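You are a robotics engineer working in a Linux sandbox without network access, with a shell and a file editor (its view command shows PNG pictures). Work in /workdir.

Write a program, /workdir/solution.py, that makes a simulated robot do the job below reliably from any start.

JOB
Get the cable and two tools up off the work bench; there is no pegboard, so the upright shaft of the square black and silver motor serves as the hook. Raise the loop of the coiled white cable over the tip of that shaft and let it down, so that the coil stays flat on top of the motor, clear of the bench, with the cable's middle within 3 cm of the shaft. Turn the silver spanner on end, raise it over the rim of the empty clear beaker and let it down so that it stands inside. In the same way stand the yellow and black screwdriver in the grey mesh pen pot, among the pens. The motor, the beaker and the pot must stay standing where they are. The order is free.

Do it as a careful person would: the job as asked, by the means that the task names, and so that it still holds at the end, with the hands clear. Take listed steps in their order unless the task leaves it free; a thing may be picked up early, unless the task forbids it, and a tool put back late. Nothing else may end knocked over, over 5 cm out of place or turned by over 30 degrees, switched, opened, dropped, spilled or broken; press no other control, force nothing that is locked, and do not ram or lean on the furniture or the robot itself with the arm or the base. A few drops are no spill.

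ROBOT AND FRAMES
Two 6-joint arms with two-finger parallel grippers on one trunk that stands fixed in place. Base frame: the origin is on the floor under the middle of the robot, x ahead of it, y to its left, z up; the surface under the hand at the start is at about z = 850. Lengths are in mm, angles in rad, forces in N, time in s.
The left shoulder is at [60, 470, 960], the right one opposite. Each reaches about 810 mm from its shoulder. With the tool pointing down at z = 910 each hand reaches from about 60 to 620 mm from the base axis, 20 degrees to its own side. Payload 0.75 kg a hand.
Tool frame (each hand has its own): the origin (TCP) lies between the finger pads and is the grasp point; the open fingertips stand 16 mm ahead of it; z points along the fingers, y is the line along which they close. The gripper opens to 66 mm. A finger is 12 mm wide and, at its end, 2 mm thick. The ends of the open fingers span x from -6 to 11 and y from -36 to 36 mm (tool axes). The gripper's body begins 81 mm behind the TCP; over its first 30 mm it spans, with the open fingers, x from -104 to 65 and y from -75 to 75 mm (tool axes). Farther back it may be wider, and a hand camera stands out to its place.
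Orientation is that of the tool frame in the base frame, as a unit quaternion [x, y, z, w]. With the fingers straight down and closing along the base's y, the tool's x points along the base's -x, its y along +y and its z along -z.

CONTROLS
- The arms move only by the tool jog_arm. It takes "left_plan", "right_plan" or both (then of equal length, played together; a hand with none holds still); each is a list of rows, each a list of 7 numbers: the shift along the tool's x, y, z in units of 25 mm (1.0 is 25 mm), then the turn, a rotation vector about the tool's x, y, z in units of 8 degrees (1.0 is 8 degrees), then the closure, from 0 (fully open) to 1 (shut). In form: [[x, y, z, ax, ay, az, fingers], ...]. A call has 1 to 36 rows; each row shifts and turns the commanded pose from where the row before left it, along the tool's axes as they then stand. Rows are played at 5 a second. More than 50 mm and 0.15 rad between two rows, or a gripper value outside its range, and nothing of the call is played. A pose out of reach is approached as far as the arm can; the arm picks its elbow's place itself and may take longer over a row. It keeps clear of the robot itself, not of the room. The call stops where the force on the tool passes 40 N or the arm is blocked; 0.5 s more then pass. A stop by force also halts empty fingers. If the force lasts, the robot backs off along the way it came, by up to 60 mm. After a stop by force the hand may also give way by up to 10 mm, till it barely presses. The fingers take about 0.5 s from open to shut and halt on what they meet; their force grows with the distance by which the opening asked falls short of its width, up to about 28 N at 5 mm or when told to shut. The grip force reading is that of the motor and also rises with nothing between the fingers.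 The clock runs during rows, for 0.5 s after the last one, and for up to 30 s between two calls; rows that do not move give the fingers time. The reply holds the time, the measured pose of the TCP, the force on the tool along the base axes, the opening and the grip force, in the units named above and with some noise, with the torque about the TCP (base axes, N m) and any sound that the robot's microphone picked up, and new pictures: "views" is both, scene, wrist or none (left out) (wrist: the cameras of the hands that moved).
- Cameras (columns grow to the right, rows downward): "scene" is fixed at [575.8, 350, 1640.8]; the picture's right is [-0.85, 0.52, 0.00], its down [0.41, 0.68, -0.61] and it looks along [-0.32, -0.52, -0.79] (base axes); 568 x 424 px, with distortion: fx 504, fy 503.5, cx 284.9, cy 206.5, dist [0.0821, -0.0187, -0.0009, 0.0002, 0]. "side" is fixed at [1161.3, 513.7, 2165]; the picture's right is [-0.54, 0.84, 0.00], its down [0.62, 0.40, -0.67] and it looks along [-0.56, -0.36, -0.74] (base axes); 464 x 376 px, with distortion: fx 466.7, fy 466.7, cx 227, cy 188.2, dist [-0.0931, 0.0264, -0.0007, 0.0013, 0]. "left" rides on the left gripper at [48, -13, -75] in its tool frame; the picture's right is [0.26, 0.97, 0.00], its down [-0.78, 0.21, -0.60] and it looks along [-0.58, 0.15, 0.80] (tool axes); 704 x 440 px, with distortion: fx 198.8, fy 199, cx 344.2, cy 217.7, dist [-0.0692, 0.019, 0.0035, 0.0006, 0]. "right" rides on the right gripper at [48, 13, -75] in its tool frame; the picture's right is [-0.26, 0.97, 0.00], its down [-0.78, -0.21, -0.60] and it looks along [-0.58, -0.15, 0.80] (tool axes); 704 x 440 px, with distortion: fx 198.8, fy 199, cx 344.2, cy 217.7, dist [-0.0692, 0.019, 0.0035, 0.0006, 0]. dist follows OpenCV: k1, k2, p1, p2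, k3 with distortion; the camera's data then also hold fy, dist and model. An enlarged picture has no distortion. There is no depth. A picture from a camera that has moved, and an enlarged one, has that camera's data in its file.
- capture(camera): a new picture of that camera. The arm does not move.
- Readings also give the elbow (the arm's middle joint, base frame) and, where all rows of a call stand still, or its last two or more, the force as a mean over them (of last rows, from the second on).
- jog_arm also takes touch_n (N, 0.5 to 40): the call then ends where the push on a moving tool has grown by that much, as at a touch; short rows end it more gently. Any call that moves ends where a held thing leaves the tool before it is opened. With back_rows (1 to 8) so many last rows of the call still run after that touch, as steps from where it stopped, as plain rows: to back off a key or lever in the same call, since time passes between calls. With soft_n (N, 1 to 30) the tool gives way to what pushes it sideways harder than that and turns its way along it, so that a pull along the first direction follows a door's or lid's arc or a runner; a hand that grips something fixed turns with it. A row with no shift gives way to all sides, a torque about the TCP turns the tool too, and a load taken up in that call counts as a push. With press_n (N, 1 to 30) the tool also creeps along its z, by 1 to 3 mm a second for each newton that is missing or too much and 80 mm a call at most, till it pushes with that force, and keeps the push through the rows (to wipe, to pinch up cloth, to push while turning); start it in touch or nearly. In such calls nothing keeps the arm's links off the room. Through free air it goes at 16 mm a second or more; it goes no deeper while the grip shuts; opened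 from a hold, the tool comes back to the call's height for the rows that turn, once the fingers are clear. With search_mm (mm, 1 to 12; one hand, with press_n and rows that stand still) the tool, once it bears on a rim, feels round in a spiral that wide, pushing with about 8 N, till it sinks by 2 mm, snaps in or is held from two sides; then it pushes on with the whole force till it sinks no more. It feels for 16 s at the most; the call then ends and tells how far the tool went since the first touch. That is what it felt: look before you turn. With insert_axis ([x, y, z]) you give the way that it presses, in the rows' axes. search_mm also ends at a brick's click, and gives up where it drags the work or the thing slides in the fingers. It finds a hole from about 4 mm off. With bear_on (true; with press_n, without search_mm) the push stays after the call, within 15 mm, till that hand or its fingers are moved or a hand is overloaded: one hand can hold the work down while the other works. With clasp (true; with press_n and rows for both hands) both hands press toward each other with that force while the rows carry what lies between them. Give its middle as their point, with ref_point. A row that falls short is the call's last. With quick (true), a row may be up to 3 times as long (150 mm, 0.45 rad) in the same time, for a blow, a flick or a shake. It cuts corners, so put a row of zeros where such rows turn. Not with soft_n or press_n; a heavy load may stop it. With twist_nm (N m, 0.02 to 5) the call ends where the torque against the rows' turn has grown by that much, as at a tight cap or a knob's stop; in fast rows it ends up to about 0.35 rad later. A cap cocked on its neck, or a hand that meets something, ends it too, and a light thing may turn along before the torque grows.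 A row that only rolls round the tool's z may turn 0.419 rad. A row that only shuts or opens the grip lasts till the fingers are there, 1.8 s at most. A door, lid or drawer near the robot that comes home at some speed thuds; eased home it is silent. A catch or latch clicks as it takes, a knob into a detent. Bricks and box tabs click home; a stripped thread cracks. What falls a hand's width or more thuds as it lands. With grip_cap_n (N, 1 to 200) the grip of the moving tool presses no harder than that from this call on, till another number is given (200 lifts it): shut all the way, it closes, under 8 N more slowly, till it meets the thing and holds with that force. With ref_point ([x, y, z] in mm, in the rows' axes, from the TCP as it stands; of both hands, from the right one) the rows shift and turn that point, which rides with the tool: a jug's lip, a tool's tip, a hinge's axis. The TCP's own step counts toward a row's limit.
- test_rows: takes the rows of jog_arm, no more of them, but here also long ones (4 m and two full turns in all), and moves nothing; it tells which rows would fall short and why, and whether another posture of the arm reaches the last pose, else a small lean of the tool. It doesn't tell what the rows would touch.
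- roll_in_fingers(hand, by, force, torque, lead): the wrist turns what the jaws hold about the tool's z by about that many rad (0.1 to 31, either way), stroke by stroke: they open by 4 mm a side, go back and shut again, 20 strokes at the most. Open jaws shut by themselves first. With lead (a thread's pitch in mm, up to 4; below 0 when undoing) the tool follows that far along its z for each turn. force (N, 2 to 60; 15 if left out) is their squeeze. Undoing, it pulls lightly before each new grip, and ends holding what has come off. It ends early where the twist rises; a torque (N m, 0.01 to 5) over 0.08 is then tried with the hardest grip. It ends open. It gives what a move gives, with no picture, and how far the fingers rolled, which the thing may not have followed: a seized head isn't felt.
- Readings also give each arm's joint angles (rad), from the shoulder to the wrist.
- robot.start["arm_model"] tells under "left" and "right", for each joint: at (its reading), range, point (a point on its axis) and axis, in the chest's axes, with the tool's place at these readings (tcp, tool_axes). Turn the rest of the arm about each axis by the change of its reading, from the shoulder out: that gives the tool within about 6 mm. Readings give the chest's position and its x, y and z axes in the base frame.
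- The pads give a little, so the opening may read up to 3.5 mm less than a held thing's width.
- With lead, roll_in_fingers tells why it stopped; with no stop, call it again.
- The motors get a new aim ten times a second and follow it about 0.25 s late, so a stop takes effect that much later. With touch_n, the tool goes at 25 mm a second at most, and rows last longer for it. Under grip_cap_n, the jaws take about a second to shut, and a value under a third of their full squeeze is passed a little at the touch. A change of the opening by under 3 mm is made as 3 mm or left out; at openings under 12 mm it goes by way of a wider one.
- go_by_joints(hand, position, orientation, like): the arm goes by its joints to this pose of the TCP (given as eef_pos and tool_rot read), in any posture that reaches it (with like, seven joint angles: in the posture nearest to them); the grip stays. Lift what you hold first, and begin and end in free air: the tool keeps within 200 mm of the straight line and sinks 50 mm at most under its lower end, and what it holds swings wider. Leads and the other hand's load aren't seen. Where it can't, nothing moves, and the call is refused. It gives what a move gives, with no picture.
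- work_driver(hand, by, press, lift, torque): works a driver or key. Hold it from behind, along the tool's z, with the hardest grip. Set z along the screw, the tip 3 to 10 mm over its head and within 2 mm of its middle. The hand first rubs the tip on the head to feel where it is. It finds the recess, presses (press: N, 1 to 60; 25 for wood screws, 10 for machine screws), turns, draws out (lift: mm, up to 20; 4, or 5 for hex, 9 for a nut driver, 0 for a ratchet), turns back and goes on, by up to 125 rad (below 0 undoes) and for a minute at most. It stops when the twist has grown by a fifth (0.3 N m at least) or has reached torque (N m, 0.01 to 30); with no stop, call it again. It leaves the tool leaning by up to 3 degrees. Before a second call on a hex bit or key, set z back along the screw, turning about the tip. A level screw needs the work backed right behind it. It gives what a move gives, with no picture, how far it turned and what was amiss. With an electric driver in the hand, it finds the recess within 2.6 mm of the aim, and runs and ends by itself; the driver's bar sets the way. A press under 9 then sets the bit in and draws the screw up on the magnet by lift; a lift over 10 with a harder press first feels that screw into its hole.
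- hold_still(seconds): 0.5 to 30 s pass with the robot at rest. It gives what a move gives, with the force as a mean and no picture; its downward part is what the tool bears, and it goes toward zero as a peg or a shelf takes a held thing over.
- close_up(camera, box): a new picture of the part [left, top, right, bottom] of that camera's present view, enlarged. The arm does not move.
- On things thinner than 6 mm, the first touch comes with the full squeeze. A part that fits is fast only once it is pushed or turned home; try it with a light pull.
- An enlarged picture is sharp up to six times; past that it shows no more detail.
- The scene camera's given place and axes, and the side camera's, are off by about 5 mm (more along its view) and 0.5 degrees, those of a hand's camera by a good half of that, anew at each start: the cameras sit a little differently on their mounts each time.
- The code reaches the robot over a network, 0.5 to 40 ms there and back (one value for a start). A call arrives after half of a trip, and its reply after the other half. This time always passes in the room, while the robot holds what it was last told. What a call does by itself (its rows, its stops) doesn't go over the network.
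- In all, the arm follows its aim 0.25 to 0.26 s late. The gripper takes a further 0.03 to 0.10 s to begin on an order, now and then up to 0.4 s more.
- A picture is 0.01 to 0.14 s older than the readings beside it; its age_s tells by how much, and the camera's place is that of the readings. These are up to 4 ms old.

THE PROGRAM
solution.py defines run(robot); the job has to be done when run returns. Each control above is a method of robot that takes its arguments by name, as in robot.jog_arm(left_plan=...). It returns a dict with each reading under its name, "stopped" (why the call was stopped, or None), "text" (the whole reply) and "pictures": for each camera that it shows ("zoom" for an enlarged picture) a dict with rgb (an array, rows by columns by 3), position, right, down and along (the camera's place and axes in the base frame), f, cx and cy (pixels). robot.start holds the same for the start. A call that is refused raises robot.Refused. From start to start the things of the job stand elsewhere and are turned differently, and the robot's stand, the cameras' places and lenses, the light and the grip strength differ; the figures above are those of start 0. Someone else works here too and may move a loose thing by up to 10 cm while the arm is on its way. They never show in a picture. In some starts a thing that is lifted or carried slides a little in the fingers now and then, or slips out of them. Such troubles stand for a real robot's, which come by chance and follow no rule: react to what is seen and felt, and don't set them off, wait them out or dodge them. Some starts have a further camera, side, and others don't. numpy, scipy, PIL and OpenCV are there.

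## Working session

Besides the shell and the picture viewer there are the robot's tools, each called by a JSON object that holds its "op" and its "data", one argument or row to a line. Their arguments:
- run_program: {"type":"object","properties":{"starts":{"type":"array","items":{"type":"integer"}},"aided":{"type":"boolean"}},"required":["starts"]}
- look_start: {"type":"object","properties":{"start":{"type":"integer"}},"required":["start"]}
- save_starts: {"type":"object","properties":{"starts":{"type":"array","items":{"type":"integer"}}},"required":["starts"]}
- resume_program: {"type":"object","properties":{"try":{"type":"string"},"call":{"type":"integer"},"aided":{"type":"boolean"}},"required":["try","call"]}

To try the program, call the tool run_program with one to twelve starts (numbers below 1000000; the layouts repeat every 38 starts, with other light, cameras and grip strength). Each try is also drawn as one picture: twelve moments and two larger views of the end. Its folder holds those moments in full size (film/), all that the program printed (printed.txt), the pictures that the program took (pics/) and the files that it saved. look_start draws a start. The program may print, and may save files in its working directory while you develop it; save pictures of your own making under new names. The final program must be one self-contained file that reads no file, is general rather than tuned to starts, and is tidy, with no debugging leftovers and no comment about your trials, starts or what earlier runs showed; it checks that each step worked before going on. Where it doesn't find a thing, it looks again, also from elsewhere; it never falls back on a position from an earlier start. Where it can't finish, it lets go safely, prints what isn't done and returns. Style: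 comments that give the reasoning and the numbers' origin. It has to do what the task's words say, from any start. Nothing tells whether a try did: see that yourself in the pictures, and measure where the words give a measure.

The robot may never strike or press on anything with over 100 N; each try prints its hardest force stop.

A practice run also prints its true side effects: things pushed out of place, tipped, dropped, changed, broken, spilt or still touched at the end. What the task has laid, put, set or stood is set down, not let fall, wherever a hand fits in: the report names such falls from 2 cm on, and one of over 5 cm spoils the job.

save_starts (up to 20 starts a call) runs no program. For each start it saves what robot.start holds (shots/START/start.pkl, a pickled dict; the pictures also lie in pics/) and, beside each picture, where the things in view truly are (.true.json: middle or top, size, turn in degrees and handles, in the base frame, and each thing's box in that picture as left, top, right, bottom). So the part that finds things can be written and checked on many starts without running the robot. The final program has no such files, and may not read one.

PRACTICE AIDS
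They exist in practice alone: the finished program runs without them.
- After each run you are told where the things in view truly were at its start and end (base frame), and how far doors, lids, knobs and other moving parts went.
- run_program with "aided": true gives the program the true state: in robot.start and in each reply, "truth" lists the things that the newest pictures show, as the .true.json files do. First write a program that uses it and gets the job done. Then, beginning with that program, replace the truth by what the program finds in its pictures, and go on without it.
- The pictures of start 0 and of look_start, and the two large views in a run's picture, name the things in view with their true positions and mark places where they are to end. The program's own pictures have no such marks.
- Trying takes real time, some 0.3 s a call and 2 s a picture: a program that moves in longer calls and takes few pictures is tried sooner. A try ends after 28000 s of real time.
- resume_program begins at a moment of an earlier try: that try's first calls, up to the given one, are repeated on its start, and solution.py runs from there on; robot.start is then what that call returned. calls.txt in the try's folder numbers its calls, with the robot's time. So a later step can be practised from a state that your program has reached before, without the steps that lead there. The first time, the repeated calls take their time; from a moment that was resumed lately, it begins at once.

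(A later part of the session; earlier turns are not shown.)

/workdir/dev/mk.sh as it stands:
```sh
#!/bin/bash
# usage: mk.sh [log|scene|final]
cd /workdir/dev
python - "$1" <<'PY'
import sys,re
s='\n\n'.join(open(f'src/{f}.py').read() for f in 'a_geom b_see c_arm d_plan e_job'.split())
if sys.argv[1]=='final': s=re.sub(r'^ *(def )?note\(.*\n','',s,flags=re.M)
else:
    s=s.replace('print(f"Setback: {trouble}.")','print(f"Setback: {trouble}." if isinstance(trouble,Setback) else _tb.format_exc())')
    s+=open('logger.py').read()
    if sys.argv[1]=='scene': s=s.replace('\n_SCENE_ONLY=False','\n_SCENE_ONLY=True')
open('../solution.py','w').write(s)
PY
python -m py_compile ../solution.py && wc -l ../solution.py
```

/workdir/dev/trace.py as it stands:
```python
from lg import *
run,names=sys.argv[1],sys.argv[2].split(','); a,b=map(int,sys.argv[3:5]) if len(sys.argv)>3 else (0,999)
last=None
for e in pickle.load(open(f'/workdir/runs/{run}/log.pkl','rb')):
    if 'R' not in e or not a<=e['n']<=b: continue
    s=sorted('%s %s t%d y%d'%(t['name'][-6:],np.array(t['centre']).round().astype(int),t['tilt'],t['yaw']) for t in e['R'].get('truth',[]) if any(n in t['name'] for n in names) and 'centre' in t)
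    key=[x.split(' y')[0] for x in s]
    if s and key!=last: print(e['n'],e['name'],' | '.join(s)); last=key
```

```bash
cd /workdir/dev; python trace.py 037_start431 motor,cable 0 400 | head -60; ls ../runs/037_start431; cat ../runs/037_start431/printed.txt | head -40
```

```text
0 start  cable [383 -86 857] t0 y-90 |  motor [498   6 897] t0 y51
15 jog_arm  cable [383 -86 857] t0 y-90 |  motor [495 -59 897] t0 y54
23 jog_arm  cable [382 -85 857] t0 y-90 |  motor [495 -59 897] t0 y54
24 jog_arm  cable [382 -84 857] t0 y-89 |  motor [495 -59 897] t0 y54
30 jog_arm  cable [386 -87 861] t5 y-84 |  motor [495 -59 897] t0 y54
31 jog_arm  cable [381 -85 948] t5 y-86 |  motor [495 -59 897] t0 y54
32 jog_arm  cable [ 496    2 1003] t4 y-110 |  motor [495 -59 897] t0 y54
33 jog_arm  cable [499   3 978] t4 y-110 |  motor [495 -59 897] t0 y54
36 jog_arm  cable [386 -87 985] t5 y-86 |  motor [495 -59 897] t0 y54
37 jog_arm  cable [384 -88 985] t5 y-86 |  motor [495 -59 897] t0 y54
38 jog_arm  cable [383 -91 902] t5 y-86 |  motor [495 -59 897] t0 y54
39 jog_arm  cable [383 -88 896] t5 y-86 |  motor [495 -59 897] t0 y54
40 jog_arm  cable [385 -87 862] t5 y-85 |  motor [495 -59 897] t0 y54
41 jog_arm  cable [386 -88 862] t5 y-85 |  motor [495 -59 897] t0 y54
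42 jog_arm  cable [386 -88 857] t0 y-85 |  motor [495 -59 897] t0 y54
63 jog_arm  cable [388 -94 858] t1 y-90 |  motor [495 -59 897] t0 y54
64 jog_arm  cable [381 -95 959] t3 y-89 |  motor [495 -59 897] t0 y54
65 jog_arm  cable [488 -63 996] t2 y-110 |  motor [495 -59 897] t0 y54
66 jog_arm  cable [488 -65 979] t0 y-110 |  motor [495 -59 897] t0 y54
69 jog_arm  cable [490 -69 971] t3 y-105 |  motor [495 -59 897] t0 y54
70 jog_arm  cable [493 -67 929] t2 y-106 |  motor [495 -58 897] t1 y54
71 jog_arm  cable [493 -67 929] t2 y-106 |  motor [495 -59 897] t0 y54
74 jog_arm  cable [493 -68 927] t0 y-105 |  motor [496 -60 897] t0 y54
calls.txt
film
film.png
log.pkl
pics
printed.txt
solution.py
Setback: the hand cannot bring the cable to its place as it holds it.
Setback: the right arm was stopped in row 7 (right hand): the held thing left the tool; the commanded pose is now the measured one.
The cable is in its place at the motor.
The spanner is in its place at the beaker.
The screwdriver is in its place at the pot.
```

```bash
cd /workdir/dev; sed -n 268,304p src/e_job.py; python lg.py 037_start422 0 400 q | grep -v hover | grep -n "screwdriver" | head -70
```

```text
        self.things[name] = Pose(guess.p, seen.R)
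        return True

    def approach(self, name):
        """Bring a hand to 50 mm above its grip on the thing, and return the arm and the grip."""
        def choose(arms, habit):
            return best_grasp([self.room(arm, name) for arm in arms], self.eyes, name, self.things[name],
                              self.things[TARGET[name]], self.tried[name], habit)

        arm, grip = choose(self.arms, 0.0)
        arm.closure = 1 - GRIP_OPENING[name] / OPEN
        self.travel(arm, lookout(arm, (self.things[name] @ grip).R, self.things[name].p))

        # Things may have been moved meanwhile. If the fixed cameras still see this one, any difference in the hand's
        # picture is the arm's error; if not, that picture is searched more widely and taken at its word.
        confirmed = name in self.survey()
        guess, look = self.things[name], self.looks[name]
        patch = self.wrist_patch(arm, guess.p, 280)
        found = search(patch, MODELS[look], guess.p, (45, 45) if confirmed else (130, 130))
        note("lookout", name, confirmed, guess, found[:3], patch, arm.pose)
        if not found or found[0][0] < SURE_NEAR[look]:
            raise Setback(f"the hand's camera does not find the {name}")
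        seen = found[0][1]
        self.things[name] = Pose(guess.p if confirmed else seen.p, seen.R)
        arm, grip = choose([arm], 1.0)
        arm.correct(self.things[name].p - seen.p)
        hover = (self.things[name] @ grip).shifted(50 * UP)
        self.travel(arm, raised(arm, hover, 70))
        arm.move(hover)
        if not self.aim_by_wrist(arm, name):
            raise Setback(f"the {name} is no longer under the hand")
        return arm, grip

    def straddle(self, arm, name, grip):
        """Set the open fingertips on the bench to either side of the thing, within 8 mm of the grip."""
        # The bench is met within about 7 mm of where it is expected. Twice that too high, the fingers are on a thing;
        # lower than that, they are past the bench's edge and go back to the bench's height.
23:     # lookout screwdriver True <425 139 865 az-139 el0> [[0.99 <411 133 865 az-141 el0>] [0.62 <408 136 865 az-148 el0>] [0.50 <428 139 865 az28 el0>]] P <426 140 1026 az-139 el0>  TRUE [420 138 865] -141
24:     # down screwdriver 1.40 <481 183 866 az-141 el0> <482 181 867 az-141 el0>  TRUE [420 138 865] -141
25:     # down screwdriver 0.10 <477 188 866 az-136 el0> <481 185 866 az-137 el0>  TRUE [420 138 865] -141
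26:     # shut screwdriver 30.80 <485 186 866 az-137 el0>  TRUE [420 138 865] -141
27:     # hand screwdriver 0.39 [  0 -14   8] 2 [P P] False <540 11 1176 az-124 el-68>  TRUE [ 514  -21 1113] -132
28:     # sight screwdriver 0.94 1.35 2 <529 -25 1117 az-112 el-69> <518 -26 1122 az-122 el-70> <532 -56 850 az38 el0> [P P] False <540 -3 1184 az-124 el-68>  TRUE [ 514  -21 1113] -132
29:     # hand screwdriver 0.41 [0 2 0] 2 [P P] False <548 14 1163 az-115 el-67>  TRUE [ 525   -8 1096] -120
30:     # sight screwdriver 1.02 2.00 2 <529 -11 1102 az-114 el-69> <532 -4 1097 az-112 el-64> <532 -56 850 az38 el0> [P P] False <548 16 1163 az-115 el-67>  TRUE [ 525   -8 1096] -120
31:     # lowered screwdriver 2.94 <534 -27 1019 az-117 el-72> <533 -29 1022 az-113 el-72>  TRUE [512 -53 953] -119
32:     # sight screwdriver 1.14 1.94 2 <521 -44 950 az-108 el-69> <511 -50 954 az-132 el-61> <532 -56 850 az38 el0> [P P] True <533 -29 1019 az-113 el-72>  TRUE [512 -53 953] -119
33:     # hand screwdriver 0.44 [-2  0  4] 2 [P P] False <538 7 1176 az-74 el-75>  TRUE [ 530  -12 1110] -76
34:     # sight screwdriver 1.13 1.94 2 <527 -13 1112 az-112 el-69> <535 -12 1114 az-67 el-72> <532 -56 850 az38 el0> [P P] False <536 7 1180 az-74 el-75>  TRUE [ 530  -12 1110] -76
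35:     # hand screwdriver 0.42 [2 0 0] 2 [P P] False <548 9 1176 az-121 el-69>  TRUE [ 527  -10 1107] -124
36:     # sight screwdriver 1.02 1.68 2 <532 -13 1114 az-111 el-68> <533 -2 1101 az-128 el-79> <532 -56 850 az38 el0> [P P] False <550 9 1176 az-121 el-69>  TRUE [ 527  -10 1107] -124
37:     # hand screwdriver 0.41 [2 0 0] 2 [P P] False <547 12 1175 az-113 el-59>  TRUE [ 523  -20 1111] -116
38:     # sight screwdriver 0.94 1.56 2 <531 -12 1104 az-113 el-69> <526 -29 1119 az-107 el-53> <532 -56 850 az38 el0> [P P] False <549 12 1175 az-113 el-59>  TRUE [ 523  -20 1111] -116
39:     # hand screwdriver 0.45 [0 2 4] 2 [P P] False <550 13 1176 az-122 el-74>  TRUE [ 527   -2 1105] -127
40:     # sight screwdriver 1.20 1.76 2 <530 -10 1114 az-111 el-68> <536 6 1099 az-129 el-84> <532 -56 850 az38 el0> [P P] False <550 15 1180 az-122 el-74>  TRUE [ 527   -2 1105] -127
41:     # hand screwdriver 0.41 [ 0 -2 -4] 2 [P P] False <548 17 1178 az-115 el-59>  TRUE [ 520  -16 1110] -118
42:     # sight screwdriver 0.97 1.94 2 <528 -14 1099 az-113 el-69> <529 -12 1108 az-113 el-60> <532 -56 850 az38 el0> [P P] False <548 15 1174 az-115 el-59>  TRUE [ 520  -16 1110] -118
43:     # hand screwdriver 0.45 [ -6 -12  -8] 2 [P P] False <472 -92 1192 az42 el-77>  TRUE [ 473  -72 1106] 53
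44:     # sight screwdriver 1.23 1.82 2 <488 -87 1106 az18 el-69> <476 -77 1110 az49 el-73> <532 -56 850 az38 el0> [P P] False <466 -104 1184 az42 el-77>  TRUE [ 473  -72 1106] 53
45:     # hand screwdriver 0.48 [-2  2  0] 2 [P P] False <474 -93 1181 az9 el-72>  TRUE [ 489  -70 1102] 25
46:     # sight screwdriver 1.44 1.76 2 <493 -71 1106 az21 el-69> <492 -75 1106 az20 el-69> <532 -56 850 az38 el0> [P P] False <472 -91 1181 az9 el-72>  TRUE [ 489  -70 1102] 25
47:     # print Setback: the screwdriver could not be brought into place. 
54:     # lookout screwdriver True <429 134 865 az-137 el0> [[0.99 <415 129 865 az-138 el0>] [0.94 <416 125 865 az-141 el0>] [0.54 <435 138 865 az30 el0>]] P <431 133 1026 az-137 el0>  TRUE [426 134 865] -139
55:     # down screwdriver 1.20 <483 179 866 az-140 el0> <487 179 867 az-140 el0>  TRUE [426 134 865] -139
56:     # shut screwdriver 30.50 <487 177 866 az-140 el0>  TRUE [425 133 865] -145
57:     # hand screwdriver 0.39 [  0 -14   8] 2 [P P] False <540 9 1178 az-125 el-68>  TRUE [ 516  -21 1117] -130
58:     # sight screwdriver 1.01 1.35 2 <530 -27 1119 az-112 el-69> <523 -23 1120 az-120 el-73> <532 -57 850 az37 el0> [P P] False <540 -5 1186 az-125 el-68>  TRUE [ 516  -21 1117] -130
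59:     # hand screwdriver 0.42 [ 0 -2  0] 2 [P P] False <548 11 1173 az-119 el-65>  TRUE [ 524  -11 1105] -123
60:     # sight screwdriver 0.97 1.76 2 <531 -14 1107 az-113 el-70> <527 -16 1110 az-116 el-71> <532 -57 850 az37 el0> [P P] False <548 9 1173 az-119 el-65>  TRUE [ 524  -11 1105] -123
61:     # lowered screwdriver 4.38 <541 -16 1012 az-116 el-64> <543 -16 1017 az-114 el-64>  TRUE [516 -45 949] -120
62:     # sight screwdriver 0.96 1.38 2 <523 -43 950 az-111 el-69> <523 -32 947 az-116 el-75> <532 -57 850 az37 el0> [P P] True <543 -16 1012 az-114 el-64>  TRUE [516 -45 949] -120
71:     # in place screwdriver 0.96  TRUE [527 -40 945] -124
74:     # print The screwdriver is in its place at the pot. 
```

```bash
cd /workdir/dev; cp -r src src_v37; ./mk.sh final; awk 'length>120' ../solution.py | wc -l; grep -n "note\b\|truth\|open(\|pickle\|_tb\|SCENE_ONLY" ../solution.py | head; sed -n 1,240p ../solution.py
```

```text
1731 ../solution.py
0
1305:        """Look for a thing and note its pose. Without `refine`, a thing that has not moved keeps its noted pose."""
"""Lay the coiled cable over the motor's shaft, stand the spanner in the beaker and the screwdriver in the pen pot.

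The cameras give no depth, but each thing has a known shape and rests on the bench, so it is found by sliding a model
of that shape over the pictures. The fixed cameras are off by about 5 mm and the arms' readings by some millimetres and
degrees, which is more than a grip allows. So every fine move is made relative to what is seen or felt:
  - the fingers are aimed by the hand's own camera,
  - a carried thing is aimed by finding it and its target in the same picture,
  - heights come from touch: the hand creeps down with a light push until it rests.
Each step is checked. One that fails raises Setback; what is held is then put back and the thing is tried afresh.

Lengths are in mm and angles in rad, in the base frame unless said otherwise.
"""
import itertools
from dataclasses import dataclass

import cv2
import numpy as np
from scipy.spatial import ConvexHull
from scipy.spatial.transform import Rotation

# ----------------------------------------------------------------------------------------------------------------------
# Geometry of the things and of the robot
# ----------------------------------------------------------------------------------------------------------------------

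BENCH = 850.0  # height of the bench top, as the task gives it
UP = np.array([0.0, 0.0, 1.0])

# Measured sizes of the things. A lying thing has its origin in its middle (the cable: in the middle of its coil) and
# its x toward the cable's plugs, the spanner's ring or the screwdriver's tip. A standing thing has it under its axis.
RING_R, RING_TUBE = 30.0, 5.5  # radius of the coil, and half the thickness of its windings
RING_TO_MIDDLE = 21.5  # the plugs stick out on one side, which puts the cable's middle this far from the coil's
MOTOR_H, SHAFT_H = 70.0, 94.0  # top of the motor's body and tip of its shaft, above the bench
RIM_H, FLOOR = 96.0, 4.0  # rim and inner floor of the beaker and of the pot, which agree within 2 mm
LENGTH = {"spanner": 172.0, "screwdriver": 204.0}
REST = {"cable": 6.0, "spanner": 4.0, "screwdriver": 15.0}  # height of the origin above what the thing lies on
TARGET = {"cable": "motor", "spanner": "beaker", "screwdriver": "pot"}


def unit(v):
    return v / np.linalg.norm(v, axis=-1, keepdims=True)


def level(angle):
    """The level unit vector with this bearing."""
    return np.array([np.cos(angle), np.sin(angle), 0.0])


def bearing(v):
    return np.arctan2(v[1], v[0])


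def rot_y(a):
    c, s = np.cos(a), np.sin(a)
    return np.array([[c, 0, s], [0, 1, 0], [-s, 0, c]])


def rot_z(a):
    c, s = np.cos(a), np.sin(a)
    return np.array([[c, -s, 0], [s, c, 0], [0, 0, 1]])


def turn(vector):
    return Rotation.from_rotvec(vector).as_matrix()


def turn_between(a, b):
    """The rotation vector that takes orientation a to b."""
    return Rotation.from_matrix(b @ a.T).as_rotvec()


def flat_distance(a, b):
    return np.linalg.norm((a - b)[:2])


@dataclass
class Pose:
    """A place p and an orientation R. In a @ b, b is given in the frame of a."""
    p: np.ndarray
    R: np.ndarray

    def __matmul__(self, other):
        return Pose(self.p + self.R @ other.p, self.R @ other.R)

    def inverse(self):
        return Pose(-self.R.T @ self.p, self.R.T)

    def apply(self, points):
        return self.p + np.asarray(points, float) @ self.R.T

    def shifted(self, by):
        return Pose(self.p + by, self.R)

    def toward(self, other, t):
        return Pose(self.p + t * (other.p - self.p), turn(t * turn_between(self.R, other.R)) @ self.R)


def stride(a, b):
    """Length of a move. A radian counts as 240 mm, so that a 35 mm row stays under jog_arm's limit of 0.15 rad."""
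    return max(np.linalg.norm(b.p - a.p), 240 * np.linalg.norm(turn_between(a.R, b.R))) + 1e-6


def long_end(name, held):
    """Which end of a tool (+1 or -1 along its x) goes down. `held` is the tool's pose in the hand's frame.

    The screwdriver goes in tip first; the spanner with the end that is farther from the fingers.
    """
    return 1 if name == "screwdriver" or held.R[:, 0] @ held.p > 0 else -1


def tool_ends(name, held):
    """The end that goes down and the one that stays up, in the tool's own frame."""
    return np.outer((1, -1), (long_end(name, held) * LENGTH[name] / 2, 0, 0))


def pivoted(name, held, droop, swing=0.0):
    """`held` after the tool's long end has sunk by `droop` and swung aside by `swing` between the pads.

    The fingertips, 16 mm ahead of the TCP, stand on the bench at the grip, so the hinge is REST short of them.
    """
    hinge = np.array([0, 0, 16 - REST[name]])
    R = rot_z(swing) @ rot_y(-np.sign(long_end(name, held) * held.R[0, 0]) * droop)
    return Pose(hinge - R @ hinge, R) @ held


def pen_rods():
    """The three pens, fanned out against the pot's rim. A pen swings at a touch, so its 5 mm radius is padded."""
    return [(15.5 * level(a) + FLOOR * UP, 41 * level(a) + 144 * UP, 14) for a in np.radians([0, 120, 240])]


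# What the arms must keep clear of, as cylinders (one end, other end, radius) round the measured shapes.
# A tool that stands in its pot may lean any way, so all the room that it could take up is kept free.
BODY = {
    "cable": [((0, 0, -6), (0, 0, 8), 35), ((35, 12, 0), (88, 12, 0), 7), ((35, -12, 0), (88, -12, 0), 7)],
    "spanner": [((-87, 0, 0), (87, 0, 0), 6), ((-73, 0, -3), (-73, 0, 4), 15), ((77, 0, -3), (77, 0, 5), 11)],
    "screwdriver": [((-102, 0, 0), (6, 0, 0), 17), ((6, 0, 0), (102, 0, 0), 3)],
    "motor": [((0, 0, 0), (0, 0, MOTOR_H), 38), ((0, 0, 0), (0, 0, SHAFT_H), 4)],
    "beaker": [((0, 0, 0), (0, 0, 95), 38)],
    "pot": [((0, 0, 0), (0, 0, 98), 41)] + pen_rods(),
    "stood tool": [((0, 0, 95), (0, 0, 195), 70)],
}


def rods(name, pose):
    return [(pose.apply(a), pose.apply(b), r) for a, b, r in BODY[name]]


def rod_distance(points, rod):
    """Distance of each point from a cylinder, below zero inside it."""
    a, b, radius = rod
    length = np.linalg.norm(b - a)
    offset = points - (a + b) / 2
    along = offset @ ((b - a) / length)
    radial = np.sqrt(np.maximum((offset ** 2).sum(-1) - along ** 2, 0)) - radius
    axial = np.abs(along) - length / 2
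    return np.hypot(np.maximum(radial, 0), np.maximum(axial, 0)) + np.minimum(np.maximum(radial, axial), 0)


def carried_balls(name):
    """A carried thing as balls (x, y, z, radius) in its own frame. The cable's last four are its plugs."""
    if name == "cable":
        ring = [(*RING_R * level(a), RING_TUBE) for a in np.arange(12) * np.pi / 6]
        return np.array(ring + [(x, y, 0, 6) for x in (58, 80) for y in (-13, 13)])
    half = LENGTH[name] / 2
    return np.array([(x, 0, 0, (17 if x < 11 else 3) if name == "screwdriver" else 10)
                     for x in np.linspace(-half + 10, half - 4, 12)])


# Link lengths and joint ranges from the robot's arm_model. The elbow is offset, which kinks the upper arm. The ranges
# are drawn in a little, and at the elbow and the wrist's bend further, to stay away from the singular straight poses.
UPPER_ARM, FOREARM, HAND, KINK = 305.9, 300.0, 199.7, 0.1974
JOINT_LOW = np.array([-3.05, -1.81, 0.55, -3.05, 0.2, -3.05])
JOINT_HIGH = np.array([3.05, 1.22, 2.75, 3.05, 2.19, 3.05])


def forward(shoulder, q):
    """The pose of the TCP and the place of the elbow at these six joint angles."""
    heading = rot_z(q[0])
    elbow = shoulder + UPPER_ARM * (heading @ rot_y(q[1] + KINK))[:, 2]
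    forearm = heading @ rot_y(q[1] + q[2])
    R = forearm @ rot_z(q[3]) @ rot_y(q[4]) @ rot_z(q[5])
    return Pose(elbow + FOREARM * forearm[:, 2] + HAND * R[:, 2], R), elbow


def inverse(shoulder, pose):
    """The joint angles for a pose of the TCP, elbow up. The three wrist axes meet in a point, so it is closed form."""
    w = pose.p - HAND * pose.R[:, 2] - shoulder
    bend = np.arccos(np.clip((w @ w - UPPER_ARM ** 2 - FOREARM ** 2) / (2 * UPPER_ARM * FOREARM), -1, 1))
    lift = (np.arctan2(np.hypot(w[0], w[1]), w[2]) - KINK
            - np.arctan2(FOREARM * np.sin(bend), UPPER_ARM + FOREARM * np.cos(bend)))
    M = (rot_z(bearing(w)) @ rot_y(lift + bend + KINK)).T @ pose.R
    return np.array([bearing(w), lift, bend + KINK, np.arctan2(M[1, 2], M[0, 2]),
                     np.arccos(np.clip(M[2, 2], -1, 1)), np.arctan2(M[2, 1], -M[2, 0])])


def joint_room(q):
    """How far the tightest joint is from the end of its range; below zero if the pose is out of reach."""
    return min((q - JOINT_LOW).min(), (JOINT_HIGH - q).min())


def pointing(heading, lean=0.0, flipped=False):
    """Orientation with the fingers down, leaning toward `heading` and closing across it."""
    return rot_z(heading) @ rot_y(np.pi - lean) @ rot_z(np.pi * flipped)


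def hand_blocks(side, opening):
    """The hand as blocks of eight corners in the tool frame, from the task's figures and the hand's outline.

    In order: two blocks for each finger, the rail that they run on, the camera, the long side of the body, the wrist.
    A block spans two rectangles, each given as (least x, greatest x, least y, greatest y, z).
    """
    def block(*ends):
        return np.array([[x, y, end[4]] for end in ends for x in end[:2] for y in end[2:4]], float)

    blocks = []
    for sign in (1, -1):
        tip, root = sign * (opening / 2 + np.array([[0, 2], [0, 21]]))
        blocks += [block((-5, 7, *tip, 16), (-29, 31, *root, -50)),
                   block((-29, 31, *root, -50), (-24, 26, *root, -81))]
    y = 13 if side == "right" else -13
    return blocks + [block((-27, 27, -75, 75, -81), (-27, 27, -75, 75, -106)),
                     block((46, 65, y - 9, y + 9, -73), (27, 65, y - 9, y + 9, -95)),
                     block((-104, -60, -22, 22, -88), (-104, -25, -22, 22, -132)),
                     block((-25, 25, -30, 30, -106), (-25, 25, -30, 30, -220))]


def fill(block, spacing=16):
    """Points throughout a block, so close together that not even a pen's padded rod passes between them."""
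    corners = block.reshape(2, 2, 2, 3)
    weights = []
    for direction in range(3):
        edge = np.linalg.norm(np.diff(corners, axis=direction), axis=-1).max()
        t = np.linspace(0, 1, int(edge / spacing) + 2)
        weights.append(np.stack([1 - t, t], 1))
    return np.einsum("ai,bj,ck,ijkx->abcx", *weights, corners).reshape(-1, 3)


# ----------------------------------------------------------------------------------------------------------------------
# Seeing
# ----------------------------------------------------------------------------------------------------------------------
```

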